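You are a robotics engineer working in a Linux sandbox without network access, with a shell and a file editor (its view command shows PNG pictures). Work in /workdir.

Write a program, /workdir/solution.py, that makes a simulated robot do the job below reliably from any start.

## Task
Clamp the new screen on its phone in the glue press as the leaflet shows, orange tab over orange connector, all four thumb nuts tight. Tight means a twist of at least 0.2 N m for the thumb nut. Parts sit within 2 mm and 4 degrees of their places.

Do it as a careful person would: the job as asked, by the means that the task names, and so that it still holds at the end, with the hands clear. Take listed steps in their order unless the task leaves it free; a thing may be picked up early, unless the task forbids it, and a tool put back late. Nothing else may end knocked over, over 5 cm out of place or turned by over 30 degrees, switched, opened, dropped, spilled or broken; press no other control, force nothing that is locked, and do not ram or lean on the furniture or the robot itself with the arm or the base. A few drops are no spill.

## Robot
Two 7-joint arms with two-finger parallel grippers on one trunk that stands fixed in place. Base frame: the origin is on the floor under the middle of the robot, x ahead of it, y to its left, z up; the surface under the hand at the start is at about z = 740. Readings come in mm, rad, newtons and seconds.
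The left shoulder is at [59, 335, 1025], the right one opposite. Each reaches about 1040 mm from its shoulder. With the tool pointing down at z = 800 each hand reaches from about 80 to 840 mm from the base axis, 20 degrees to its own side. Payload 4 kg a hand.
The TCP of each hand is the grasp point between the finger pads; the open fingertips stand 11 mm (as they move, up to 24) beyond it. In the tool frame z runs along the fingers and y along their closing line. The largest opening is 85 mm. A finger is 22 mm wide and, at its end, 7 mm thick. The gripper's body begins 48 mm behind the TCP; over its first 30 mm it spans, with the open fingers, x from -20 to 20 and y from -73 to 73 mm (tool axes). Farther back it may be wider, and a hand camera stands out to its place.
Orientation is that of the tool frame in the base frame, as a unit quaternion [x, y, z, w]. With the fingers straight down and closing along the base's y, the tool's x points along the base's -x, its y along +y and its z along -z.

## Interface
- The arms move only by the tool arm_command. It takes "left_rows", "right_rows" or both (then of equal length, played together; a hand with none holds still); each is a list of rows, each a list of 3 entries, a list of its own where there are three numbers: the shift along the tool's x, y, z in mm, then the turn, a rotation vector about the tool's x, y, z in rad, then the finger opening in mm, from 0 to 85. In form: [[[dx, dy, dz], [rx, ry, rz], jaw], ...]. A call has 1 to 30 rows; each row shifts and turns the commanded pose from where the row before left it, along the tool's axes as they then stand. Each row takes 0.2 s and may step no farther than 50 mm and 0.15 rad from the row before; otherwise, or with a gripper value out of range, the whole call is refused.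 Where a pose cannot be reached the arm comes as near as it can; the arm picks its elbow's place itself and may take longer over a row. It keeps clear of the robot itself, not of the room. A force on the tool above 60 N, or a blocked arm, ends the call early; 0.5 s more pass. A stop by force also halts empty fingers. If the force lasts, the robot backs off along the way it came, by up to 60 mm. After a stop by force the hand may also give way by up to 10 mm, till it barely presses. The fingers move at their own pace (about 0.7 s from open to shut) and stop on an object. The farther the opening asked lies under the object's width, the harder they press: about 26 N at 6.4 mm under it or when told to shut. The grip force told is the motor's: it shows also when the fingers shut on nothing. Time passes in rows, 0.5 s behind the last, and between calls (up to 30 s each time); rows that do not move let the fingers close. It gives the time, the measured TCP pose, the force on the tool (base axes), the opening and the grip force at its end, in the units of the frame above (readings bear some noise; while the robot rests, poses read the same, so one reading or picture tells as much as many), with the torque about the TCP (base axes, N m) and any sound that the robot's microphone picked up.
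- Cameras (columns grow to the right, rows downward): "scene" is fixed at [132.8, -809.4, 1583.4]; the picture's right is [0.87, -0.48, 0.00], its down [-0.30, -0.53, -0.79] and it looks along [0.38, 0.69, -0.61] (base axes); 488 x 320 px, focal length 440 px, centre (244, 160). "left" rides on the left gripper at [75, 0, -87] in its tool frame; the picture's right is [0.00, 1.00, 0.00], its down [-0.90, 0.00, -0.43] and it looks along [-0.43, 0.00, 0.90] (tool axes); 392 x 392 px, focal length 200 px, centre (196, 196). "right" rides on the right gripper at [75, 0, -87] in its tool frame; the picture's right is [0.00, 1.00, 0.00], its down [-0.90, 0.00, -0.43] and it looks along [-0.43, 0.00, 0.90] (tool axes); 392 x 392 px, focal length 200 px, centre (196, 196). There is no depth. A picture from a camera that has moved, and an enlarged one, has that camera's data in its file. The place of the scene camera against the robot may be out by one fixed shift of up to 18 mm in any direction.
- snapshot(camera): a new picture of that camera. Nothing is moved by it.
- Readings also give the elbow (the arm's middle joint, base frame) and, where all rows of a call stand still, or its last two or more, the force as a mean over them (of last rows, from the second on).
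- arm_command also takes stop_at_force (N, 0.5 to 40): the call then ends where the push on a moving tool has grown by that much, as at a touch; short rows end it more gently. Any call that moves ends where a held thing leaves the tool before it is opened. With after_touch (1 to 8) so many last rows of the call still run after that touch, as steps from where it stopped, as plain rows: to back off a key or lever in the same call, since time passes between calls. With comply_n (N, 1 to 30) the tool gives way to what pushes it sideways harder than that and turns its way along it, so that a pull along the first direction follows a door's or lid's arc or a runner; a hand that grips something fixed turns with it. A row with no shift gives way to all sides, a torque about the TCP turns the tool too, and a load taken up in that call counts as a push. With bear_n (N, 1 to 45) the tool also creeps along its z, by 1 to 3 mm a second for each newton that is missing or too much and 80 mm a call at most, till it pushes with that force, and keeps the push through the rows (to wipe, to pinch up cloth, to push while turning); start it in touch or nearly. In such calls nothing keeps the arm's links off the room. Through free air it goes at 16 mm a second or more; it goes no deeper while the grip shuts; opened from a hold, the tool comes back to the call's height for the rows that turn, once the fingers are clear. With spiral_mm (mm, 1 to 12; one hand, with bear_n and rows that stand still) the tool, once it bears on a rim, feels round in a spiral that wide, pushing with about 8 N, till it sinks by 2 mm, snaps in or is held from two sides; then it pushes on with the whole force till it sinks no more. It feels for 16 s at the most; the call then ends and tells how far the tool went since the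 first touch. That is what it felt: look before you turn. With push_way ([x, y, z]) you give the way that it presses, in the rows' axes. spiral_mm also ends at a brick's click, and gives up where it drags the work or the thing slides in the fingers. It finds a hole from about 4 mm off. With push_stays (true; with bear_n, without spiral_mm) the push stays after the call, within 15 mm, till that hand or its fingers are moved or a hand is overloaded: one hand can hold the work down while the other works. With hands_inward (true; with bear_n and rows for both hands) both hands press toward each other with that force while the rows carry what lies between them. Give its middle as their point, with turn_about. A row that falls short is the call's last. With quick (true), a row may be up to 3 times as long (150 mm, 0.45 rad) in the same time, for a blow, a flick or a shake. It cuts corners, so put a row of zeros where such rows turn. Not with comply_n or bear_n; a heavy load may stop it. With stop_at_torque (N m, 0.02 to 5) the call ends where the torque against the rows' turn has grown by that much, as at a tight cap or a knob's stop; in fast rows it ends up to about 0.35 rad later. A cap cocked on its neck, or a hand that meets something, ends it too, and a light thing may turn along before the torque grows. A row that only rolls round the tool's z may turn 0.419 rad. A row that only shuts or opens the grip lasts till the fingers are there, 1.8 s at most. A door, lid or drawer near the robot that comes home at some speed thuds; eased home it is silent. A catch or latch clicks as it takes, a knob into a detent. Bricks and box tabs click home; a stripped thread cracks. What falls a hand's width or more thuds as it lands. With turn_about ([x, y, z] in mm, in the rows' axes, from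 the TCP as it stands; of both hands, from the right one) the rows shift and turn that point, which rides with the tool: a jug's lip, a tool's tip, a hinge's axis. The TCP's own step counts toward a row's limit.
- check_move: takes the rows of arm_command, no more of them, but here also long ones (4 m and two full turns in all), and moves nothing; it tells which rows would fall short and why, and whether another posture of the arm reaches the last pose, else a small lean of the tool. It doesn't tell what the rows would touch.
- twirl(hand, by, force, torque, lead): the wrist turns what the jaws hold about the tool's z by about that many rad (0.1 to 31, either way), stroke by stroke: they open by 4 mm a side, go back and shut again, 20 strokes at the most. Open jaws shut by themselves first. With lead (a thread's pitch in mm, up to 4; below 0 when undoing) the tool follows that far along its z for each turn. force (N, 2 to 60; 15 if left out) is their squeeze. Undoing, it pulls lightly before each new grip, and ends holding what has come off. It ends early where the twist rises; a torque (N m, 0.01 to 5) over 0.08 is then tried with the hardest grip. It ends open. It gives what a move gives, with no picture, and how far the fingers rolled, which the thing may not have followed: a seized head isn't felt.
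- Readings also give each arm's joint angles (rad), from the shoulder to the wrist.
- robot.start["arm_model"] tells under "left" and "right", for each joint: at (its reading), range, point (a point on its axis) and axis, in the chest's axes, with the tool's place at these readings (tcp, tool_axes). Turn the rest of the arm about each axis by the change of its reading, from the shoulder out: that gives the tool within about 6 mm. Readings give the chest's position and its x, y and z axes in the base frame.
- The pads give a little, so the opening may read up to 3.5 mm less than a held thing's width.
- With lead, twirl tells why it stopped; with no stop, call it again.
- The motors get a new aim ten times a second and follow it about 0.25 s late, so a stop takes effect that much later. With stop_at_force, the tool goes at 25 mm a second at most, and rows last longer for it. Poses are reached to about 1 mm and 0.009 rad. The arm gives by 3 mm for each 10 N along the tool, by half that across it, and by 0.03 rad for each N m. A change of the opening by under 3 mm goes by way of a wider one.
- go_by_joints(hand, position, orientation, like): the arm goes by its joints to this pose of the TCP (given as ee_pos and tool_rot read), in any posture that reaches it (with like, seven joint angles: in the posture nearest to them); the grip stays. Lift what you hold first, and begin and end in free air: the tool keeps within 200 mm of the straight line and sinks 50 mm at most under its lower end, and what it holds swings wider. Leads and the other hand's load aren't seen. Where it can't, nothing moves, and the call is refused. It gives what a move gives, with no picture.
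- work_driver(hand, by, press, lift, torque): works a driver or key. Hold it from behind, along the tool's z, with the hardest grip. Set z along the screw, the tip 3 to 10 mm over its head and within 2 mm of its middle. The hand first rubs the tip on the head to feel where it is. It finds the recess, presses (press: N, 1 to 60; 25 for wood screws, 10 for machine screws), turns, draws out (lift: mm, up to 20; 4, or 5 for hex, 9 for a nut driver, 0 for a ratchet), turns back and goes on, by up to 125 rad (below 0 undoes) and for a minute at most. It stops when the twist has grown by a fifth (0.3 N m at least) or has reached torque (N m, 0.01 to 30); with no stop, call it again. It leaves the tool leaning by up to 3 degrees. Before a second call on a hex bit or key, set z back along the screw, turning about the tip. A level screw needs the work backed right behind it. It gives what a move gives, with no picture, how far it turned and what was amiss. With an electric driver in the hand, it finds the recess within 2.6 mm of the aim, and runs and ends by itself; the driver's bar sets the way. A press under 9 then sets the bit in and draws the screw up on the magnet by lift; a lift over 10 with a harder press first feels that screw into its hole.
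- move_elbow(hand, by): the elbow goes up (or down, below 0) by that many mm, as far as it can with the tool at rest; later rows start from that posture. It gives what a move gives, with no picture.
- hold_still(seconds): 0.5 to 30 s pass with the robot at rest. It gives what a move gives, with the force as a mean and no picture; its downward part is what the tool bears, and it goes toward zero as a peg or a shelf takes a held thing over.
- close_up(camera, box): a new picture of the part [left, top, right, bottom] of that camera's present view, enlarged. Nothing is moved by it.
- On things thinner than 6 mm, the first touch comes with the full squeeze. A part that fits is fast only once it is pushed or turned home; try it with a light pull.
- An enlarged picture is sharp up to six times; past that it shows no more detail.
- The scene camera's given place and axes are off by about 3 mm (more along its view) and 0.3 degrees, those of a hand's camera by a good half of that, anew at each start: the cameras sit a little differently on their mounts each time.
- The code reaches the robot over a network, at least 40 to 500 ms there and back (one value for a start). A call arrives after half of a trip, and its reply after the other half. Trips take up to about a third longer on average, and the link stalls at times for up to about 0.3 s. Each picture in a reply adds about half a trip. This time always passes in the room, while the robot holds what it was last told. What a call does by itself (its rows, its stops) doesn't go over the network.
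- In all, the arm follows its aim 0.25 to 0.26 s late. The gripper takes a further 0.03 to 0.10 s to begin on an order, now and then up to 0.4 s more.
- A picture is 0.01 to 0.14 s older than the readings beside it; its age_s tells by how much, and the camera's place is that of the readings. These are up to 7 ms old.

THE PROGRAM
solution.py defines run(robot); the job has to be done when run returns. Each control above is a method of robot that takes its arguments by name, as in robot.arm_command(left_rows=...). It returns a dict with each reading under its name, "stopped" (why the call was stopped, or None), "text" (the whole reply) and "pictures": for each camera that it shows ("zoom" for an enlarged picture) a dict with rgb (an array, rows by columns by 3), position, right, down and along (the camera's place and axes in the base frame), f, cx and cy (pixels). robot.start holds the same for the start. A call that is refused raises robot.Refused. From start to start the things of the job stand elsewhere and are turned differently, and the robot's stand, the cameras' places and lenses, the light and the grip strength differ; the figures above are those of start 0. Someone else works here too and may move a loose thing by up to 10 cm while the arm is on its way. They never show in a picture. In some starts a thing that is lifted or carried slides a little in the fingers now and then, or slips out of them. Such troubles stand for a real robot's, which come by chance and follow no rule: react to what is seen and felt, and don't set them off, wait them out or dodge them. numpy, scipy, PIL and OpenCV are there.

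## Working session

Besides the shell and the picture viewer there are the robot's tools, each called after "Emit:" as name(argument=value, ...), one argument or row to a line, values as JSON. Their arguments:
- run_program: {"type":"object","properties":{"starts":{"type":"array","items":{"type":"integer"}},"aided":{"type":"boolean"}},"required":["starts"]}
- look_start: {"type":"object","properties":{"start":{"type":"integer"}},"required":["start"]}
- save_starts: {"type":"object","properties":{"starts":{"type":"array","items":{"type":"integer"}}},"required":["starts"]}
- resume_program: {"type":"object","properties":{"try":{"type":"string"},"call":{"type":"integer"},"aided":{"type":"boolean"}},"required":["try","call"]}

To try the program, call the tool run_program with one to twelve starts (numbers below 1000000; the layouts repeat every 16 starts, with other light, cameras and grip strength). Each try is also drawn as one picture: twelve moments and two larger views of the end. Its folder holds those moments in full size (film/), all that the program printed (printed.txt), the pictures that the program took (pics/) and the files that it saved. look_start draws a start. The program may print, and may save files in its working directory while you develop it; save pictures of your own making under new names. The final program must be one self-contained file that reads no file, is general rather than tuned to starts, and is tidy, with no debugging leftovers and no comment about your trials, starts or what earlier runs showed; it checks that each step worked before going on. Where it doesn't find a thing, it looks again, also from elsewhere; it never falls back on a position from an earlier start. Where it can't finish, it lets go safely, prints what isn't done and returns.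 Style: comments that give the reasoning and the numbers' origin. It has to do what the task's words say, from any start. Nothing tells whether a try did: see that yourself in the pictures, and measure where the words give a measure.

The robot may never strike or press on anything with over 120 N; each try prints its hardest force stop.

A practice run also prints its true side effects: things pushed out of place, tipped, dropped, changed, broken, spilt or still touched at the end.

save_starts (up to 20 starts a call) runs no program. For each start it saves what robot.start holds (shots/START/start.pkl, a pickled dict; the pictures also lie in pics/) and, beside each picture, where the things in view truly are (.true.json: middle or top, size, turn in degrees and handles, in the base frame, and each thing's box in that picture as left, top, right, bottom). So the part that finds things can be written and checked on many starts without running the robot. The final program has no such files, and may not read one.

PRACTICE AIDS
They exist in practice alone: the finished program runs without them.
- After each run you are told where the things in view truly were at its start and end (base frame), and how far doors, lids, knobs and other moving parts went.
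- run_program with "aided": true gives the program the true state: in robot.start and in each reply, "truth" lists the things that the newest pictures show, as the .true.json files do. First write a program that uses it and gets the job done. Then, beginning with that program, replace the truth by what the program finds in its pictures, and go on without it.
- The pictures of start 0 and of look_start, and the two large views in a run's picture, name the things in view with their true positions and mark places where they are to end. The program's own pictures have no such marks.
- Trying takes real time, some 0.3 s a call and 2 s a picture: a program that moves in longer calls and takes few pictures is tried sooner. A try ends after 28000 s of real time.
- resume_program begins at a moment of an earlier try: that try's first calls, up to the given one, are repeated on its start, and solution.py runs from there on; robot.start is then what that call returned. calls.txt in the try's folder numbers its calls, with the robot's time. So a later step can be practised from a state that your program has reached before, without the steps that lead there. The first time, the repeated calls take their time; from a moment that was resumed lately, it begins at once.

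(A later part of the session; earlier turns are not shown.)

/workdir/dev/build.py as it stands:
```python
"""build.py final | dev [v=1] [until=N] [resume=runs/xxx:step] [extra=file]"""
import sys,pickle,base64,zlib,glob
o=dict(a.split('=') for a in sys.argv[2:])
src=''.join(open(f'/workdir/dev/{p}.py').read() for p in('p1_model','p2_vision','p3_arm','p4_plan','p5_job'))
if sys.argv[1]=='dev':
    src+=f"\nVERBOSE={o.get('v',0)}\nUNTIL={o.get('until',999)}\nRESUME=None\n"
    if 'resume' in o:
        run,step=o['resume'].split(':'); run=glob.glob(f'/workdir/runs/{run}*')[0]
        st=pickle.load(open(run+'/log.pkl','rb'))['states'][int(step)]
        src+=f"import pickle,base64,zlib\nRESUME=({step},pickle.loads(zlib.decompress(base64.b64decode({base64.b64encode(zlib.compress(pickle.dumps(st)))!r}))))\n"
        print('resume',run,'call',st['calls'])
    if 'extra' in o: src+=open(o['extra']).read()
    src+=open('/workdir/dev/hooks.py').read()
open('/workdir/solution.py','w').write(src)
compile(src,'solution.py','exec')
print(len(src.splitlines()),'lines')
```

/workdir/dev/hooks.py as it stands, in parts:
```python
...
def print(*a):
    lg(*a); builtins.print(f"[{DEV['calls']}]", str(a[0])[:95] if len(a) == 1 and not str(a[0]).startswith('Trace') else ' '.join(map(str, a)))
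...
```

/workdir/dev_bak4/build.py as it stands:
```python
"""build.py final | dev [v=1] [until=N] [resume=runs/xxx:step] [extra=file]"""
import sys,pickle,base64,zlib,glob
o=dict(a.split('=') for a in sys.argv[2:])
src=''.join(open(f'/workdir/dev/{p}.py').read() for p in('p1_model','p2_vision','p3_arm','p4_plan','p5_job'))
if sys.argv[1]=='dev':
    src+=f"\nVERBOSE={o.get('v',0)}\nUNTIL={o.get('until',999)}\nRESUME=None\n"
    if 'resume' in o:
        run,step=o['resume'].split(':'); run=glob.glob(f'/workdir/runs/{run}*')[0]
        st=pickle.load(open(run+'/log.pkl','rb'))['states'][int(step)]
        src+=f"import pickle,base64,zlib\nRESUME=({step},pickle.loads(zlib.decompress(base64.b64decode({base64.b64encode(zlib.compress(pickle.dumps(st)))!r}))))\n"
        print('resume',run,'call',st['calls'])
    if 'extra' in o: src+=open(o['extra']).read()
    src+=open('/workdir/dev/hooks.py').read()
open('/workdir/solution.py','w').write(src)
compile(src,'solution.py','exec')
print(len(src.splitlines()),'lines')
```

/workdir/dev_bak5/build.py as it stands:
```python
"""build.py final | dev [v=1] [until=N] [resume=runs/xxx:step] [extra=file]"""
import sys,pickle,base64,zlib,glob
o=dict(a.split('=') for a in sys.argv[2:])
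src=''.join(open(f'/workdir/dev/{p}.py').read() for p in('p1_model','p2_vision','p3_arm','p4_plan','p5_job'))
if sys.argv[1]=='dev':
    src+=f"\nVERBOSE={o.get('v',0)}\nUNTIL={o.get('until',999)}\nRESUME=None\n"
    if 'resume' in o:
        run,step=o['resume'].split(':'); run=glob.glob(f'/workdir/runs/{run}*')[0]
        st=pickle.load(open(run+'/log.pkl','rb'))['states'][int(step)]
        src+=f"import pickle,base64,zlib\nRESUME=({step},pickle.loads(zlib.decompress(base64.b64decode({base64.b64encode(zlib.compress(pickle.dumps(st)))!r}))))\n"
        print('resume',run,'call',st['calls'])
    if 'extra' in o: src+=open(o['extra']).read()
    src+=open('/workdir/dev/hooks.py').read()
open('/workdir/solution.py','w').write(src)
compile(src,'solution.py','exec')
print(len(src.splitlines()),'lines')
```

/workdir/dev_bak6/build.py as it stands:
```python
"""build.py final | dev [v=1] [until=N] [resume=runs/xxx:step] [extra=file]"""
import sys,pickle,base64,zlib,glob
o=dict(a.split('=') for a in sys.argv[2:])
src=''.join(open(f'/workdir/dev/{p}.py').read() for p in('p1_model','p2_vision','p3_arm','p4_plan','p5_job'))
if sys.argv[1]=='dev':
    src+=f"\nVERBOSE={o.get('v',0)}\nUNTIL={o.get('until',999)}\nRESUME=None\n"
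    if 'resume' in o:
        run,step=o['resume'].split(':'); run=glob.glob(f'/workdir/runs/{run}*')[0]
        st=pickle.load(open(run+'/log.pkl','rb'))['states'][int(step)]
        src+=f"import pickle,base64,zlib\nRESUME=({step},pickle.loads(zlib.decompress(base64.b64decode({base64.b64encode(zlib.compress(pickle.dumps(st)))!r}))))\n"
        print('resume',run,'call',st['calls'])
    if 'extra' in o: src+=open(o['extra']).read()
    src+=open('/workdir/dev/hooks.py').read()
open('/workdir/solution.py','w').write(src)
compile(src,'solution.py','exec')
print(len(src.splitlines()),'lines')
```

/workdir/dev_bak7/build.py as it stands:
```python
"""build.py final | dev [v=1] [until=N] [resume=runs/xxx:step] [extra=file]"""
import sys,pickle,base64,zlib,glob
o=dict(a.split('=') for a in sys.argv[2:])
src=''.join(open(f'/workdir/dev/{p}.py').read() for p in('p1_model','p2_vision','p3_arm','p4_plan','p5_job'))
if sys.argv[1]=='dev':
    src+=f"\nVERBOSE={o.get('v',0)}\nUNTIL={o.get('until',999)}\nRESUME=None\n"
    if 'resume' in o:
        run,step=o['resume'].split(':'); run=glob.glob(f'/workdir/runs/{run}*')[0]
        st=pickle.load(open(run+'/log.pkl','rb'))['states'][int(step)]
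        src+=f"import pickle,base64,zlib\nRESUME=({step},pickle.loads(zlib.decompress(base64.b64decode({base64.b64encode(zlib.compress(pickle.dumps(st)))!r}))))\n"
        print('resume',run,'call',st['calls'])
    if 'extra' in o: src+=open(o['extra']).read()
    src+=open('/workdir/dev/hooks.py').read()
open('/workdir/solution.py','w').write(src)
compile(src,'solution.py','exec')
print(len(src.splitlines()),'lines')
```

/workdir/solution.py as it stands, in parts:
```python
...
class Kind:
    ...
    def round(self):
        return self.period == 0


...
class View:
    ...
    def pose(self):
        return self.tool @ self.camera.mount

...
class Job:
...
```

```bash
cd /workdir; cat dev/p4_plan.py
```

```text
# ------------------------------------------------------------------------------------------------
# What is known of the bench
# ------------------------------------------------------------------------------------------------

# Doubts about a pose, along and about the part's own axes.
ANY_POSE = (8, 8, 5, 0.1, 0.1, 0.1)
AT_REST = (8, 8, 0.02, 1e-4, 1e-4, 0.1)
PLACED = (2, 2, 0.7, 0.01, 0.01, 0.03)
SEEN, WELL_SEEN = 0.55, 0.7  # a part counts as seen where this share of its edges fits


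class Bench:
    def __init__(self):
        self.table = 740.0  # roughly; a touch on the press tells it exactly
        self.press = self.board = None
        self.loose, self.placed = [], []
        self.room = self.bare = None  # maps: distance from tall things, and from all but bare bench

    @property
    def parts(self):
        return [part for part in (self.press, self.board) if part] + self.loose + self.placed

    @property
    def top(self):
        """The height of the highest thing that a hand has to pass over."""
        return max(part.top for part in self.parts)

    def on_press(self, height, stud=(0, 0)):
        return self.press.pose @ level_pose(*stud, height)

    def place(self, part):
        self.loose.remove(part)
        self.placed.append(part)

    def layer(self, kind):
        return next((part for part in self.placed if part.kind is kind), None)

    def loose_parts(self, kind):
        parts = [part for part in self.loose if part.kind is kind]
        if not parts:
            raise Trouble(f'no {kind.name} is found')
        return parts

    def missing(self):
        """The kinds of which fewer parts are known than the job needs."""
        known = [part.true_kind for part in self.loose + self.placed]
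        return [kind for kind, count in NEEDED.items() if known.count(kind) < count]

    def surface_under(self, kind, points):
        """The heights at which a kind of part is borne at these places."""
        heights = np.full(len(points), self.table)
        for below in (self.board, self.press, *self.placed):
            if below and not below.kind.round:
                # What is not yet in the phone lies on its rim.
                rise = MOULD_FLOOR if below.kind is MOULD else below.kind.size[2]
                over = below.beside(points)[0] < 0
                if below is self.board and kind in (PHONE, SCREEN) and over.all():
                    rise = PEDESTAL_HEIGHT
                heights[over] = below.pose[2, 3] + rise
        return heights

    def resting(self, kind, flat):
        """How a part lies at this place: as low as all under it allows. So the mould may lie
        aslant, with one end on the parts board. The outermost 2 mm are too doubtful to count."""
        x, y = (0, 0) if kind.round else np.array(kind.size[:2]) / 2 - 2
        spots = filled(block((-x, x), (-y, y), (0, 0)), 4)
        heights = self.surface_under(kind, carry(flat, spots)) - flat[2, 3]
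        if np.ptp(heights) == 0:
            return raised(flat, heights[0])
        along, across, z = linprog(UP, -(spots + UP), -heights, bounds=(None, None)).x
        return nudged(flat, (0, 0, z, across, -along, 0))

    def locate(self, kind, views, guess, reach, margin=0.08):
        """Fits a part's pose, and returns it with the share of edges that fit. The part is taken
        to rest on what is known, which is more exact, unless a free pose fits better by the
        margin."""
        if kind is ON_ITS_SIDE:  # so small an outline hardly shows its turn to the search
            turned = [level_pose(*guess[:3, 3], yaw) for yaw in np.arange(6) * np.pi / 6]
            return best_of(fit(kind, views, self.resting(kind, pose), (*AT_REST[:5], 0.4), reach)
                           for pose in turned)
        # A round part's turn is free, so the grips tried can be parallel to the press's sides.
        flat = level_pose(*guess[:3, 3], yaw_of(self.press.pose if kind.round else guess))
        rest, rest_share = fit(kind, views, self.resting(kind, flat), AT_REST, reach)
        # The phone's rim confuses the screen's edges too much to tell its height.
        on_phone = kind is SCREEN and self.placed and apart(rest, self.press.pose) < 6
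        if rest_share > 1 - margin or on_phone:
            return rest, rest_share
        free, free_share = fit(kind, views, flat if kind.round else guess, ANY_POSE, reach)
        better = free_share > rest_share + margin and not self.sunk(kind, free)
        return (free, free_share) if better else (rest, rest_share)

    def sunk(self, kind, pose):
        return Part(kind, pose).corners()[:, 2].min() < self.table - 3

    def find_press(self, views):
        for _, guess in search(PRESS, views, self.table + BASE_HEIGHT)[:3]:
            pose, share = fit(PRESS, views, guess, AT_REST, 5)
            if share > 0.1:
                # The leaflet shows the orange ends at the right, which is towards -y.
                self.press = Part(PRESS, pose @ level_pose(yaw=np.pi * (pose[1, 0] > 0)))
                return

    def find_loose(self, views):
        """Looks for each part that isn't known, large ones first: the orange tab would pass for a
        buffer and the plate's knob for a nut, but they lie inside the outlines found before."""
        for score, guess in search(BOARD, views, self.table)[:1]:
            if score > 0.6:
                self.board = Part(BOARD, fit(BOARD, views, guess, AT_REST)[0])
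        # Seen aslant, what stands high on the press would pass for a part that lies behind it.
        knobs = [Part(NUT, raised(part.pose, KNOB_TOP - NUT.size[2]))
                 for part in self.placed if part.kind is PLATE]
        for part, view in product(knobs + [part for part in self.placed if part.kind.round], views):
            view.hide(part.corners())
        for kind in dict.fromkeys(self.missing()):
            if kind.round and self.room is None:
                self.draw_maps(views)
            if kind.round and knobs:
                self.find_on_studs(kind, views)
            self.find(kind, views)
        if self.room is None:
            self.draw_maps(views)

    def find_on_studs(self, kind, views):
        """Looks for buffers or nuts that have been left somewhere along a stud."""
        level = BUFFER_LEVEL if kind is BUFFER else NUT_LEVEL
        for stud in STUDS:
            seat = Part(kind, self.on_press(level, stud))
            if kind in self.missing() and not self.taken(kind, seat.pose):
                pose, share = best_of(
                    fit(kind, self.best_views(views, seat), self.on_press(height, stud),
                        (0.5, 0.5, 3, 0.01, 0.01, 0), 3)
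                    for height in np.arange(level, STUD_HEIGHT + 3, 3))
                if share > SEEN:
                    self.loose.append(Part(kind, pose))
                    for view in views:
                        view.hide(self.loose[-1].corners())

    def find(self, kind, views):
        """Searches the bench, the rests on the parts board and the top of the press, where a part
        may have fallen. What fits in all views counts first; the height of the rest is in doubt."""
        heights = [self.table, self.table + PEDESTAL_HEIGHT][::-1 if kind in (PHONE, SCREEN) else 1]
        heights += list(self.surface_under(kind, self.press.pose[None, :3, 3]))
        doubtful = []
        for shape, height in product([kind] + [ON_ITS_SIDE] * (kind is BUFFER), heights):
            for _, guess in search(shape, views, height) if kind in self.missing() else []:
                if kind in self.missing() and not self.taken(kind, guess):
                    best = self.best_views(views, Part(shape, guess))
                    pose, share = self.locate(shape, best, guess, 6, margin=0.4)
                    # A small part may lie on another loose one, but it doesn't float or sink in.
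                    rise = pose[2, 3] - self.surface_under(kind, pose[None, :3, 3])[0]
                    if kind.round and not -5 < rise < 15:
                        continue
                    if share > 0.8 and shape is kind:
                        self.add(Part(shape, pose))
                    elif share > 0.45:
                        doubtful.append((share, Part(shape, pose)))
        for _, part in sorted(doubtful, key=lambda candidate: -candidate[0]):
            self.add(part)

    def find_on_press(self, kind, views):
        """Searches close views of the press for a large part that has fallen there. It may lean
        on a stud or on the stack, but a pose at rest counts unless another fits clearly better."""
        known = [part for part in self.loose + self.placed if part.kind is kind]
        if any(part in self.placed or not self.by_press(part.pose) for part in known):
            return
        fits = [self.locate(kind, views, part.pose, 6) for part in known]
        fits = [(pose, share + 0.08) for pose, share in fits]
        for view in views:
            places = search(kind, [view], self.on_press(STUD_HEIGHT / 2)[2, 3])
            for guess in [guess for _, guess in places if self.by_press(guess)][:2]:
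                fits.append(fit(kind, views, search_aslant(kind, views, guess), ANY_POSE, 5))
        fits = [(pose, share) for pose, share in fits if share > 0.45 and not self.sunk(kind, pose)]
        if fits:
            self.loose = [part for part in self.loose if part not in known]
            self.loose.append(Part(kind, best_of(fits)[0]))

    def by_press(self, pose):
        """Whether a large part whose middle lies here may reach over the press."""
        return self.press.beside(pose[:3, 3])[0] < 50

    def add(self, part):
        if part.true_kind in self.missing() and not self.taken(part.true_kind, part.pose):
            self.loose.append(part)

    @staticmethod
    def best_views(views, part):
        """The three views that show most of a part, from nearest."""
        def merit(view):
            shown = view.shows(view.project(part.corners())).mean()
            return shown - apart(view.pose, part.pose) / 1000

        return sorted(views, key=merit)[-3:]

    def taken(self, kind, pose):
        """Whether what seems a part at this pose is rather a piece of something known."""
        if kind.round and look_up(self.room, pose[:3, 3]) < -10:
            return True
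        for other in self.loose + self.placed:
            if other.true_kind is kind or (other.kind is PLATE and kind is NUT):
                if apart(other.pose, pose) < 0.7 * kind.size[1]:
                    return True
            elif other.kind in (PHONE, SCREEN) and other.beside(pose[:3, 3])[0] < 3:
                if other in self.loose or (kind.round and other is self.placed[-1]):
                    return True
        return False

    def draw_maps(self, views):
        """All that is neither blue bench, dark floor nor a known part is taken to be tall: the
        wall, the leaflet on its stand, the rack, and whatever no view shows."""
        def distance_from(area):
            return cv2.distanceTransform(1 - area.astype(np.uint8), cv2.DIST_L2, 3)

        rgb, points = top_view(views, self.table), map_points(self.table)
        lit = rgb.max(-1) > 0.25
        blue = likeness('blue', rgb) > 0.5
        strange = lit & ~blue | (rgb.max(-1) == 0)
        for part in self.parts:
            strange &= part.beside(points)[0] > 12
        tall = cv2.morphologyEx(strange.astype(np.uint8), cv2.MORPH_CLOSE, np.ones((5, 5)))
        tall |= small_patches(1 - tall, 8000)  # the blue and black things printed in the leaflet
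        tall = cv2.morphologyEx(tall, cv2.MORPH_OPEN, np.ones((33, 33)))  # wider than a nut
        self.room = distance_from(tall) - distance_from(1 - tall)
        self.bare = distance_from(cv2.medianBlur((~(lit & blue)).astype(np.uint8), 5))

    def free_spot(self, kind):
        """A clear place in front of the robot, where both hands reach straight down."""
        x, y = np.array(kind.size[:2]) / 2
        turn = level_pose(z=self.table, yaw=yaw_of(self.press.pose))
        spots = np.array(list(product(range(380, 670, 10), range(-230, 240, 10), [0])))
        covered = spots[:, None] + carry(turn, filled(block((-x, x), (-y, y), (0, 0)), 15))
        gaps = [part.beside(covered)[0] for part in self.parts] + [look_up(self.bare, covered)]
        gaps = np.minimum(np.min(gaps, (0, 2)), 45)  # so much leaves room for the fingers
        best = np.argmax(gaps - 0.02 * np.linalg.norm(spots - (540, 0, 0), axis=1))
        return shifted(turn, spots[best])

    def around(self, part, pose):
        """What a hand must keep off when it holds the part at this pose. The stack that the part
        lies flat on is no such thing: its layers are made to be gripped where they lie."""
        gaps = {other: other.beside(pose[:3, 3])[0] for other in self.parts if other is not part}
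        return [other for other, gap in gaps.items()
                if gap < 100 and not (gap < 0 and other in self.placed and tilt_of(pose) < 0.05)]

    def crowding(self, points, obstacles):
        """The cost of having the hand's points where they are; infinite if they touch a thing."""
        gaps = np.array([part.clearance(points) for part in obstacles]
                        + [4 * (points[:, 2].min() - self.table + 2)])
        if gaps.min() < 1:
            return np.inf
        tall = look_up(self.room, points).min()
        return 0.08 * (np.maximum(6 - gaps, 0) ** 2).sum() + 0.05 * max(25 - tall, 0)


# ------------------------------------------------------------------------------------------------
# Choosing hand and grip. Costs only rank the choices; 1 is about as bad as a lean of 8 degrees.
# ------------------------------------------------------------------------------------------------

FINGER_ROOM = 10.0  # the fingers come and go with 5 mm to spare on each side
WORKING_LEAN, MOST_LEAN = np.radians([20, 30])  # at the press, and to fetch a part from far out
FIRST_SWING = 0.7   # a nut is set on with room to turn it by twice this angle


@lru_cache(maxsize=None)
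def holds(kind, most_lean):
    """The ways to grip a kind of part, as (cost, the tool's pose in the part's frame). The tool
    may lean about the line along which its fingers close, so that the pads stay upright."""
    by_middle = kind.round or kind is PLATE  # a round thing is gripped, from any side
    headings = np.arange(0, 2 * np.pi, np.pi / 12) if by_middle else (0, np.pi)
    leans = np.arange(0 if by_middle else -most_lean, most_lean + 0.01, np.radians(5))
    shifts = (0, -4, 4) if by_middle else (0, -10, 10, -20, 20)
    ways = []
    for heading, lean, shift, lift in product(headings, leans, shifts, (0, 1.2)[:2 - kind.round]):
        # The height sets the fingertips' lower corner at kind.tips.
        height = tip_reach(kind.grip) * np.cos(lean) + FINGER_HALF_WIDTH * abs(np.sin(lean))
        # A leaning pad meets the part nearer to that corner; half of this is made up for.
        slant = (height - 5) * np.tan(lean) / 2
        if by_middle and abs(shift - slant) > 7:
            continue
        hold = tool_pose((shift + slant, 0, kind.tips + lift + height), 0, (0, lean, 0))
        cost = 7 * abs(lean) + abs(shift) * (0.12 if by_middle else 0.03) + lift
        ways.append((cost, level_pose(yaw=heading) @ hold))
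    return ways


def awkwardness(arm, tool, slack=0):
    """The cost of a pose for an arm; infinite where the arm doesn't get there."""
    over_the_middle = -arm.side * tool[1, 3]
    short = arm.stretch(raised(tool, 15)) - (REACH - 3)  # each mm tips the tool by 0.2 degrees
    if short > slack or over_the_middle > 220 or not LEAST_ROLL <= arm.roll_at(tool) <= MOST_ROLL:
        return np.inf
    past_bounds = arm.past_bounds(tool)
    if past_bounds > 0:
        return np.inf
    inward = -tool[:2, 2] @ (tool[:2, 3] - arm.shoulder[:2]) / apart(tool, pose_of(arm.shoulder))
    # An inward lean swings the elbow out.
    return (0.002 * over_the_middle + 10 * max(inward, 0) + 0.4 * max(short, 0)
            + 0.04 * max(past_bounds + 25, 0))


def rolled(arm, pose, hold, roll):
    """A round part's pose, turned about the vertical so that the tool on it has this roll."""
    turn = rotation((roll - arm.roll_at(pose @ hold)) * UP)
    return pose_of(pose[:3, 3], turn @ pose[:3, :3])


@dataclass
class Plan:
    cost: float
    arm: Arm
    part: Part
    hold: np.ndarray  # the tool's pose in the part's frame
    goal: np.ndarray  # the part's pose at the end


def best_plan(bench, arms, part, goal, start=None, obstacles=()):
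    """The easiest way to bring a part to a goal with one grip, or None."""
    kind, options = part.kind, []
    start = part.pose if start is None else start
    onto_press = goal[2, 3] > bench.table + 1
    swing = FIRST_SWING if kind is NUT and onto_press else 0
    for arm, (cost, hold) in product(arms, holds(kind, WORKING_LEAN if onto_press else MOST_LEAN)):
        pick = start @ hold
        cost += awkwardness(arm, pick, slack=12)
        if cost == np.inf:
            continue
        if kind.round:  # with the camera on the far side, a lean is outward
            can_swing = arm.stretch(rolled(arm, goal, hold, np.pi - swing) @ hold) <= REACH
            ends = [rolled(arm, goal, hold, np.pi + swing)] if can_swing else []
        else:
            ends = [goal @ level_pose(yaw=yaw) for yaw in np.arange(0, 6, kind.period)]
        for end in ends:
            rolls = arm.roll, arm.roll_at(pick), arm.roll_at(end @ hold)
            # The orange end is best seen from the camera's side, the tool's +x.
            seen_badly = kind in (PHONE, SCREEN) and hold[0, 0] < 0
            total = cost + awkwardness(arm, end @ hold) + 0.1 * abs(np.diff(rolls)).sum()
            options.append(Plan(total + seen_badly, arm, part, hold, end))

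    # Clearance takes long to work out, so only for plans that can still win.
    points = hand_points(kind.grip + FINGER_ROOM, kind.grip)
    at_start, at_goal = [bench.around(part, pose) + list(obstacles) for pose in (start, goal)]
    if kind is SCREEN:  # where it lies on the phone, the fingertips have to stay over the rim
        at_start += [layer for layer in bench.placed if layer.kind is PHONE]
    best = None
    for plan in sorted(options, key=lambda plan: plan.cost):
        if plan.cost >= (best.cost if best else np.inf):
            break
        plan.cost += bench.crowding(carry(start @ plan.hold, points), at_start)
        if plan.cost < (best.cost if best else np.inf):
            plan.cost += bench.crowding(carry(plan.goal @ plan.hold, points), at_goal)
        if plan.cost < (best.cost if best else np.inf):
            best = plan
    return best


def fingertip_at(arm, point, heading):
    """The tool's pose with its shut fingertips at a point, leaning as far as the reach asks."""
    tool = tool_pose(point + tip_reach(0) * UP, heading)
    for _ in range(2):
        tool = arm.within_reach(tool)
        tips = carry(tool, [(a * FINGER_HALF_WIDTH, b * FINGER_THICKNESS, tip_reach(0))
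                            for a, b in QUADRANTS])
        tool = shifted(tool, point - (*tips[:, :2].mean(0), tips[:, 2].min()))
    return tool


def best_pull(bench, arm, part):
    """For a flat part that lies too far out to be gripped: how to draw it nearer with the shut
    fingertips behind one of its sides. Returns the arm, the tool's first pose and the way, or
    None."""
    half = np.divide(part.kind.size, 2)
    outline = filled(block((-half[0], half[0]), (-half[1], half[1]), (1.5, 1.5)), 4)
    others = [other for other in bench.parts if other is not part]
    spot, home = bench.free_spot(part.kind), pose_of(arm.shoulder)
    choices = []
    for side_middle in np.multiply([(1, 0, 0), (-1, 0, 0), (0, 1, 0), (0, -1, 0)], half):
        behind = carry(part.pose, side_middle)
        out = (behind - part.pose[:3, 3]) * (1, 1, 0) / np.linalg.norm(side_middle)
        headings = yaw_of(part.pose) + np.arange(4) * np.pi / 2
        heading = min(headings, key=lambda h: abs(wrapped(h - arm.bearing(behind) - np.pi)))
        # The fingertips are 11 mm to their side, and come down with 6 mm to spare.
        first = fingertip_at(arm, behind + 17 * out + 2 * UP, heading)
        for way in range(0, 100, 6):
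            moved = shifted(part.pose, -way * out)
            gain = apart(part.pose, home) - apart(moved, home)
            hand = carry(shifted(first, -way * out), hand_points(0, 0))
            room = min(other.clearance(carry(moved, outline)) for other in others)
            if gain < 0 or room < 2 or bench.crowding(hand, others) > 9:
                break
            if gain > 5:  # best is a place where it can be gripped, else the nearest
                plan = best_plan(bench, [arm], part, spot, start=moved)
                cost = plan.cost + way / 100 if plan else 100 - gain / 10
                choices.append((cost, arm, first, -(way + 6) * out))
    return min(choices, key=lambda choice: choice[0])[1:] if choices else None


def best_tip(bench, arms, buffer):
    """For a buffer on its side: how to push it over with the shut fingertips or, where there is no
    room for that, to roll it on. They are held 13 mm high, so that they meet its upper edge and
    are clear of it once it lies flat. Returns the same as best_pull."""
    others = bench.around(buffer, buffer.pose)
    choices = []
    for angle in yaw_of(bench.press.pose) + np.arange(16) * np.pi / 8:
        stroke = level_pose(*buffer.pose[:3, 3], angle)
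        along, across, _ = stroke[:3, 0] @ buffer.pose[:3, :3]
        if abs(along) > 0.55:  # it lands half its height and half its width farther on
            way, cost = 32 * stroke[:3, 0], 3 * (1 - abs(along))
            after = Part(BUFFER, buffer.pose @ level_pose(14 * np.sign(along), 0, 1.5))
        else:
            after = Part(ON_ITS_SIDE, buffer.pose @ level_pose(0, 45 * np.sign(across), 1.5))
            way = 55 * stroke[:3, 0]
            cost = 20 + 3 * abs(along) - apart(after.pose, bench.press.pose) / 20
        room = min([8] + [other.clearance(after.corners(-2)) for other in others])
        for arm, aside, quarter in product(arms, (0, -5, 5, -9, 9), range(4)) if room > 0 else ():
            first = fingertip_at(arm, carry(stroke, (-24, aside, 13)), angle + quarter * np.pi / 2)
            first = raised(first, -13 * np.linalg.norm(lean_of(first)))  # their mean height counts
            total = cost - room / 2 + abs(aside) / 6 + awkwardness(arm, first, slack=30)
            total += 0.1 * abs(arm.roll_at(first) - np.pi)
            hand = carry(first, hand_points(0, 0))
            for share in (0, 0.5, 1) if total < np.inf else ():
                total += bench.crowding(hand + share * way, others)
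            if total < np.inf:
                choices.append((total, arm, first, way))
    return min(choices, key=lambda choice: choice[0])[1:] if choices else None
```

```bash
cd /workdir; grep -ho "wall [0-9.]*" runs/028_*/log.txt | tr '\n' ' '; echo; python3 - <<'E'
import pickle,numpy as np,glob,os
np.set_printoptions(precision=2,suppress=True,linewidth=200)
from collections import defaultdict
S=defaultdict(list)
for r in sorted(glob.glob('runs/028_*')+glob.glob('runs/018_*')+glob.glob('runs/017_*')):
    if not os.path.exists(r+'/log.pkl'): continue
    d=pickle.load(open(r+'/log.pkl','rb'))
    out=[]
    for k,st in (('mould','1 '),('phone','2 '),('pressure pad','4 '),('press plate','6 '),('rubber buffer','7 ')):
        es=[e for e in d['log'] if e['step'].startswith(st) and e['kind']==k and len(e['views'])==1]
        ih=[e for e in es if tuple(e['spread'])[2]==1.5]
        pl=[e for e in es if tuple(e['spread'])[2]==0.7]
        if not ih or not pl: out.append(f'{k[-5:]} -'); continue
        dz=sum(e['pose'][2,3]-e['guess'][2,3] for e in ih[:2])
        rest=pl[-1]['pose'][2,3]-pl[-1]['guess'][2,3]
        out.append(f'{k[-5:]} n{len(ih):2d} {dz:5.2f} {rest:5.2f}')
        S[k].append((dz,rest))
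    print(r[5:].ljust(13),' | '.join(out))
for k,v in S.items(): v=np.array(v); print(k,v.mean(0),v.std(0),v.max(0),v.min(0))
E
```

```text
wall 499.0 wall 498.0 wall 498.0 wall 550.0 wall 499.0 wall 498.0 wall 499.0 wall 497.0 wall 546.0 wall 501.0 wall 547.0 wall 545.0 
017_start32   mould n 4  0.34  0.44 | phone n 2  0.06  0.09 | e pad n 2  0.79  1.02 | plate n 2 -0.11  0.41 | uffer n 2  1.06  0.40
017_start33   mould n10  0.67  0.51 | phone n 5 -0.25 -0.15 | e pad n 2  0.55  1.29 | plate n 3  0.19  0.91 | uffer n 2  0.23  0.10
017_start35   mould n 5  1.08  0.34 | phone n 2 -0.05 -0.11 | e pad n 2  1.40  1.04 | plate n 2  0.44  1.06 | uffer n19  4.27  0.11
017_start36   mould n 2  0.21  0.36 | phone n 2 -0.67 -0.37 | e pad n 2 -1.35  0.86 | plate n 2  0.38  0.70 | uffer n 2  0.18  0.33
017_start37   mould n 4  0.70  0.10 | phone n 2 -0.42 -0.30 | e pad n 2  0.82  0.84 | plate n 2  0.34  0.69 | uffer n 3  0.11 -0.01
017_start38   mould n 3  0.50  0.38 | phone n 4  0.49  0.26 | e pad n 2  1.37  1.23 | plate n 2  0.28  0.70 | uffer n 2  1.03  0.68
017_start39   mould n 2  0.77  0.07 | phone n 2 -0.11 -0.21 | e pad n 2  0.65  0.52 | plate n 3  0.28  0.23 | uffer n 4 -0.27  0.32
017_start40   mould n 2  0.96  0.56 | phone n 2 -0.06  0.02 | e pad n 2  1.32  0.56 | plate n 2  0.63  0.71 | uffer n 2  0.58  0.08
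017_start43   mould n 2  0.61  0.13 | phone n 2 -0.38  0.08 | e pad n 2 -0.75  0.76 | plate n 2  0.02  0.51 | uffer n 2  0.24  0.33
017_start44   mould n 3  0.55  0.40 | phone n 2 -0.30  0.11 | e pad n 2  0.45  1.04 | plate n 2  0.13  1.49 | uffer n 2  0.37  0.58
017_start45   mould n 2 -0.19  0.30 | phone n 2 -0.32 -0.25 | e pad n 2  2.22  0.73 | plate n 2 -1.19  1.13 | uffer n 2  0.82  0.53
017_start46   mould n 2  0.38  0.44 | phone n 2  0.11  0.19 | e pad n 2  0.81  1.02 | plate n 3  0.14  0.51 | uffer n 2  0.79  0.30
018_start47   mould n 2  0.00  0.41 | phone n 5 -0.06  0.30 | e pad n 2  0.85  0.95 | plate n 2 -0.43  0.43 | uffer n 2  0.56  0.53
018_start49   mould n 4  0.24  0.23 | phone n 5  0.02  0.30 | e pad n 2  0.60  1.12 | plate n 2  0.50  1.14 | uffer n 2  0.36  0.44
018_start50   mould n 4  0.24  0.14 | phone n 2 -0.02  0.18 | e pad n 2  0.47  0.88 | plate n 2  0.26  0.67 | uffer n 2  0.59  0.44
018_start52   mould n 2  0.01 -0.58 | phone n 5 -0.47 -0.30 | e pad n 2  0.83  1.37 | plate n 2 -0.15  1.03 | uffer n 2  0.05  0.10
018_start53   mould n 2  0.88  0.08 | phone n 2  0.02  0.36 | e pad n 2  0.80  0.84 | plate n 2 -0.19  0.45 | uffer n 2  0.45  0.63
018_start54   mould n 2  0.05 -0.11 | phone n 2 -0.85 -0.43 | e pad n 2  0.50  0.02 | plate n 2  0.41  1.10 | uffer n 2  0.21 -0.17
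018_start55   mould n 2  0.07  0.02 | phone n 4 -0.43 -0.07 | e pad n 2  0.62  0.94 | plate n 2 -0.43  0.62 | uffer n 2  0.63  0.05
018_start57   mould n 2  0.31  0.52 | phone n 4  0.19  0.39 | e pad n 4  1.10  1.29 | plate n 3  0.15  0.94 | uffer n 2  0.67  0.55
018_start58   mould n 8  0.45  0.24 | phone n 5 -0.18  0.18 | e pad n 2  0.77  1.00 | plate n 3  0.15  0.72 | uffer n 2  0.60  0.27
018_start61   mould n 4  0.66  0.15 | phone n 5  0.11 -0.01 | e pad n 2  0.57  0.68 | plate n 2 -0.11  0.29 | uffer n 2  0.30  0.21
028_start100  mould n 2  0.42  0.41 | phone n 2 -0.36 -0.25 | e pad n 2  0.69  0.58 | plate n 3 -0.04  0.37 | uffer n 2  0.84 -0.13
028_start101  mould n 4  0.10  0.51 | phone n 2  0.22  0.27 | e pad n 3  1.20  1.28 | plate n 2  0.28  0.43 | uffer n 2  1.22  0.62
028_start102  mould n 2  0.63  0.34 | phone n 2 -0.37  0.25 | e pad n 2  0.69  0.78 | plate n 2  0.54  1.46 | uffer n 2  0.91  0.49
028_start103  mould n 2 -0.19  0.29 | phone n 2 -0.31  0.20 | e pad n 2  0.79  0.79 | plate n 2  0.56  0.89 | uffer n 2  0.29  0.21
028_start104  mould n 2  0.80  0.47 | phone n 2 -0.03  0.15 | e pad n 3  1.42  0.87 | plate n 2  0.37  0.69 | uffer n 2  0.92  0.41
028_start105  mould n 2  0.78  0.41 | phone n 5  0.41  0.43 | e pad n15  1.80  0.96 | plate n 3  0.39  0.67 | uffer n 2  0.80  0.49
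028_start106  mould n 2  0.49  0.05 | phone n 2  0.87 -0.17 | e pad n 2  0.72  0.31 | plate n 3  0.35  1.00 | uffer n 2  0.41 -0.03
028_start107  mould n 3  0.31 -0.16 | phone n 2 -0.60 -0.52 | e pad n 2  0.41  0.61 | plate n 2  0.50  0.97 | uffer n 2  0.13 -0.34
028_start108  mould n 3  0.29  0.52 | phone n 2 -0.22 -0.08 | e pad n 2  0.75  1.04 | plate n 2  0.38  1.11 | uffer n 2  0.19  0.06
028_start109  mould n 2  0.93  0.25 | phone n 2  0.26  0.50 | e pad n 4  1.07  0.94 | plate n 3  0.57  0.92 | uffer n 2  0.76  0.23
028_start98   mould n 3  0.33  0.52 | phone n 2 -0.24  0.17 | e pad n 2  0.97  0.90 | plate n 2  0.29  0.66 | uffer n 2  0.34  0.04
028_start99   mould n 3  0.52 -0.04 | phone n 2 -0.34 -0.18 | e pad n 2  0.60  0.67 | plate n 3  0.11  0.83 | uffer n 2  0.50  0.23
mould [0.44 0.26] [0.32 0.24] [1.08 0.56] [-0.19 -0.58]
phone [-0.13  0.03] [0.34 0.26] [0.87 0.5 ] [-0.85 -0.52]
pressure pad [0.78 0.87] [0.61 0.28] [2.22 1.37] [-1.35  0.02]
press plate [0.18 0.78] [0.36 0.31] [0.63 1.49] [-1.19  0.23]
rubber buffer [0.62 0.27] [0.71 0.25] [4.27 0.68] [-0.27 -0.34]
```

```bash
cd /workdir; python3 dev/build.py final; cp solution.py /tmp/sol_final.py; python3 - <<'E'
import sys,pickle,glob,numpy as np
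sys.path.insert(0,'/tmp')
import sol_final as S
class R: pass
ws=[]
for f in sorted(glob.glob('/workdir/shots/*/start.pkl')):
    r=R(); r.start=pickle.load(open(f,'rb'))
    j=S.Job(r); ws.append((j.left.wall,f.split('/')[-2],np.round(j.left.pose[:3,3]),np.round(j.left.elbow[1])))
ws.sort(key=lambda w:w[0]); print(len(ws)); print(ws[:8]); print(ws[-2:])
E
```

```text
2067 lines
97
[(np.float64(489.0), '1038', array([ 406.,  216., 1097.]), np.float64(333.0)), (np.float64(491.0), '1037', array([ 449.,  102., 1040.]), np.float64(314.0)), (np.float64(491.0), '1069', array([ 528.,  129., 1011.]), np.float64(325.0)), (np.float64(493.0), '14', array([ 391.,  241., 1108.]), np.float64(334.0)), (np.float64(494.0), '1014', array([ 512.,  183., 1041.]), np.float64(375.0)), (np.float64(494.0), '1032', array([ 507.,  195., 1029.]), np.float64(356.0)), (np.float64(494.0), '1034', array([ 485.,  244., 1071.]), np.float64(390.0)), (np.float64(494.0), '1049', array([ 422.,  182., 1082.]), np.float64(342.0))]
[(np.float64(599.0), '1', array([ 496.,  301., 1001.]), np.float64(483.0)), (np.float64(599.0), '65', array([ 470.,  273., 1082.]), np.float64(517.0))]
```

```bash
cd /workdir; cp -r dev dev_bak8; sed -n 170,240p dev/p1_model.py; grep -n "in_place\|wall_in\|is_down" dev/p*.py
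```

```text
    @property
    def round(self):
        return self.period == 0


QUADRANTS = [(1, 1), (-1, -1), (1, -1), (-1, 1)]  # crosswise, the order for tightening

# The press's frame lies in the top of its base, with x along the phone.
BASE_HEIGHT = 12.0
STUDS = [(44.0 * a, 46.5 * b) for a, b in QUADRANTS]
RIVETS = [(77.0 * a, 55.0 * b) for a, b in QUADRANTS]
STUD_HEIGHT, SHOULDER_HEIGHT, GUIDE_HEIGHT = 49.1, 22.0, 4.0
BOARD_HEIGHT, PEDESTAL_HEIGHT = 5.7, 12.7  # the parts board, and its rests for phone and screen
MOULD_FLOOR, PHONE_FLOOR = 5.5, 7.3
KNOB_TOP = 32.0
PITCH = 1.0  # M6 thread

RIVET_EDGES = joined([circle('metal', 3.9, printed(0.4), 16, rivet) for rivet in RIVETS])
PRESS = Kind('press', (174, 130, 0), spot=('metal', RIVETS[0]),
             edges=[RIVET_EDGES, rectangle('shaded', -87, 87, 65, printed(0), 8, 12)],
             posts=tuple((*stud, *post) for stud in STUDS
                         for post in ((3, STUD_HEIGHT), (6, SHOULDER_HEIGHT))))
BOARD = Kind('parts board', (160, 270, BOARD_HEIGHT), spot=('metal', (65, 120)),
             edges=[rectangle('metal', -80, 80, 135, wall(BOARD_HEIGHT), 8, 12)])
MOULD = Kind('mould', (126, 60, 9.5), spot=('green', (0, 0)), grip=60, tips=1.5, edges=[
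    mirrored(side('green', (38, 29.9), (2, 29.9), wall(5))),
    mirrored(side('green', (57, 29.9), (45, 29.9), wall(8.5), 4)),
    mirrored(side('green', (62.9, 1), (62.9, 5), wall(5))),
    mirrored(side('green', (62.9, 13), (62.9, 25), wall(5) + [(-1.2, 8.5)], 4))])
PHONE = Kind('phone', (116, 52, 8.6), spot=('yellow', (47, 0)), period=2 * np.pi, grip=52, tips=1.8,
             edges=[rectangle('yellow', 39.65, 53.8, 9.0, printed(PHONE_FLOOR), pitch=2.5),
                    rectangle('shaded', -19.85, 33.9, 20.0, printed(PHONE_FLOOR)),
                    rectangle('green', -49.75, -24.0, 20.0, printed(PHONE_FLOOR), pitch=4)])
TAB_EDGES = rectangle('yellow', 43.7, 56.1, 9.05, printed(2.7), pitch=2)
SCREEN = Kind('screen', (112.6, 48.6, 2.6), spot=('yellow', (50, 0)), period=2 * np.pi, grip=48.6,
              tips=-0.4, edges=[
                  TAB_EDGES,
                  mirrored(side('shaded', (51, 24.3), (2, 24.3), printed(2.6))),
                  mirrored(side('shaded', (56.1, 12), (56.1, 20), printed(2.6), 2.5)),
                  side('shaded', (-56.1, 9), (-56.1, -9), printed(2.6), 3)])
# In the phone, the gap round the screen is as dark as its glass; only the tab shows its place.
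TAB = Kind('tab', SCREEN.size, [TAB_EDGES], SCREEN.spot, SCREEN.period)
PAD = Kind('pressure pad', (112, 48, 9), spot=('red', (0, 0)), grip=48, tips=2.0,
           edges=[rectangle('red', -56, 56, 24, rounded(9, 2), 5, 4)])
# The plate is gripped by its knob, whose head is 26 mm wide and stands 16 to 32 mm high.
PLATE = Kind('press plate', (132, 120, 8), spot=('dark', (0, 0)), grip=26, tips=12.0,
             posts=((0, 0, 13, KNOB_TOP),),
             edges=[rectangle('pale', -66, 66, 60, rounded(8, 1.6), 4),
                    circle('dark', 12.7, [(0, 16), (0, 30.2)], 24)])
BUFFER = Kind('rubber buffer', (18, 18, 10), spot=('yellow', (0, 0)), period=0, grip=18, tips=1.8,
              edges=[circle('yellow', 8.95, wall(9.8))])
# A buffer that has fallen may stay on its side, like a wheel; x is then along its axis.
ON_ITS_SIDE = Kind('buffer on its side', (10, 18, 18), spot=BUFFER.spot, edges=[
    mirrored(side('yellow', (5, 0.5), (5, 3), [(0, 0.3), (0, 17.3)], 1)),
    mirrored(side('yellow', (5, 5), (5, 6), [(0, 1.8), (0, 15.8)], 1)),
    mirrored(side('yellow', (4, 9), (0.5, 9), [
        (9 * np.cos(a) - 9, 8.8 + 9 * np.sin(a)) for a in np.linspace(-0.8, 0.8, 9)], 1))])
# The nut's head has twelve sides, 26 mm across the corners, and stands on a neck 4 mm high.
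NUT = Kind('thumb nut', (26, 26, 14), spot=('dark', (0, 0)), period=0, grip=26, tips=2.5,
           edges=[circle('glossy', 12.65, [(0, 4.2), (0, 13.7)])])

NEEDED = {MOULD: 1, PHONE: 1, SCREEN: 1, PAD: 1, PLATE: 1, BUFFER: 4, NUT: 4}  # in leaflet order
# The heights of their undersides over the press's base.
PHONE_LEVEL, SCREEN_LEVEL, PAD_LEVEL, PLATE_LEVEL, BUFFER_LEVEL, NUT_LEVEL = np.cumsum(
    [MOULD_FLOOR, PHONE_FLOOR] + [kind.size[2] for kind in (SCREEN, PAD, PLATE, BUFFER)])


@dataclass(eq=False)
class Part:
    kind: Kind
    pose: np.ndarray
dev/p2_vision.py:138:def wall_in(views, z):
dev/p5_job.py:13:def in_place(pose, goal):
dev/p5_job.py:27:        self.left.wall = wall_in([View(self.left.lens, self.left.camera, self.left.width)],
dev/p5_job.py:71:        self.left.wall = max(self.left.wall, wall_in(views, self.bench.table))
dev/p5_job.py:146:                if share < SEEN or not in_place(pose, self.on_layer(SCREEN, PAD_LEVEL)):
dev/p5_job.py:271:            if kind is BUFFER and entry and not self.is_down(plan):
dev/p5_job.py:273:            if self.is_down(plan):
dev/p5_job.py:279:    def is_down(self, plan):
dev/p5_job.py:298:        return in_place(pose, plan.goal)
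```

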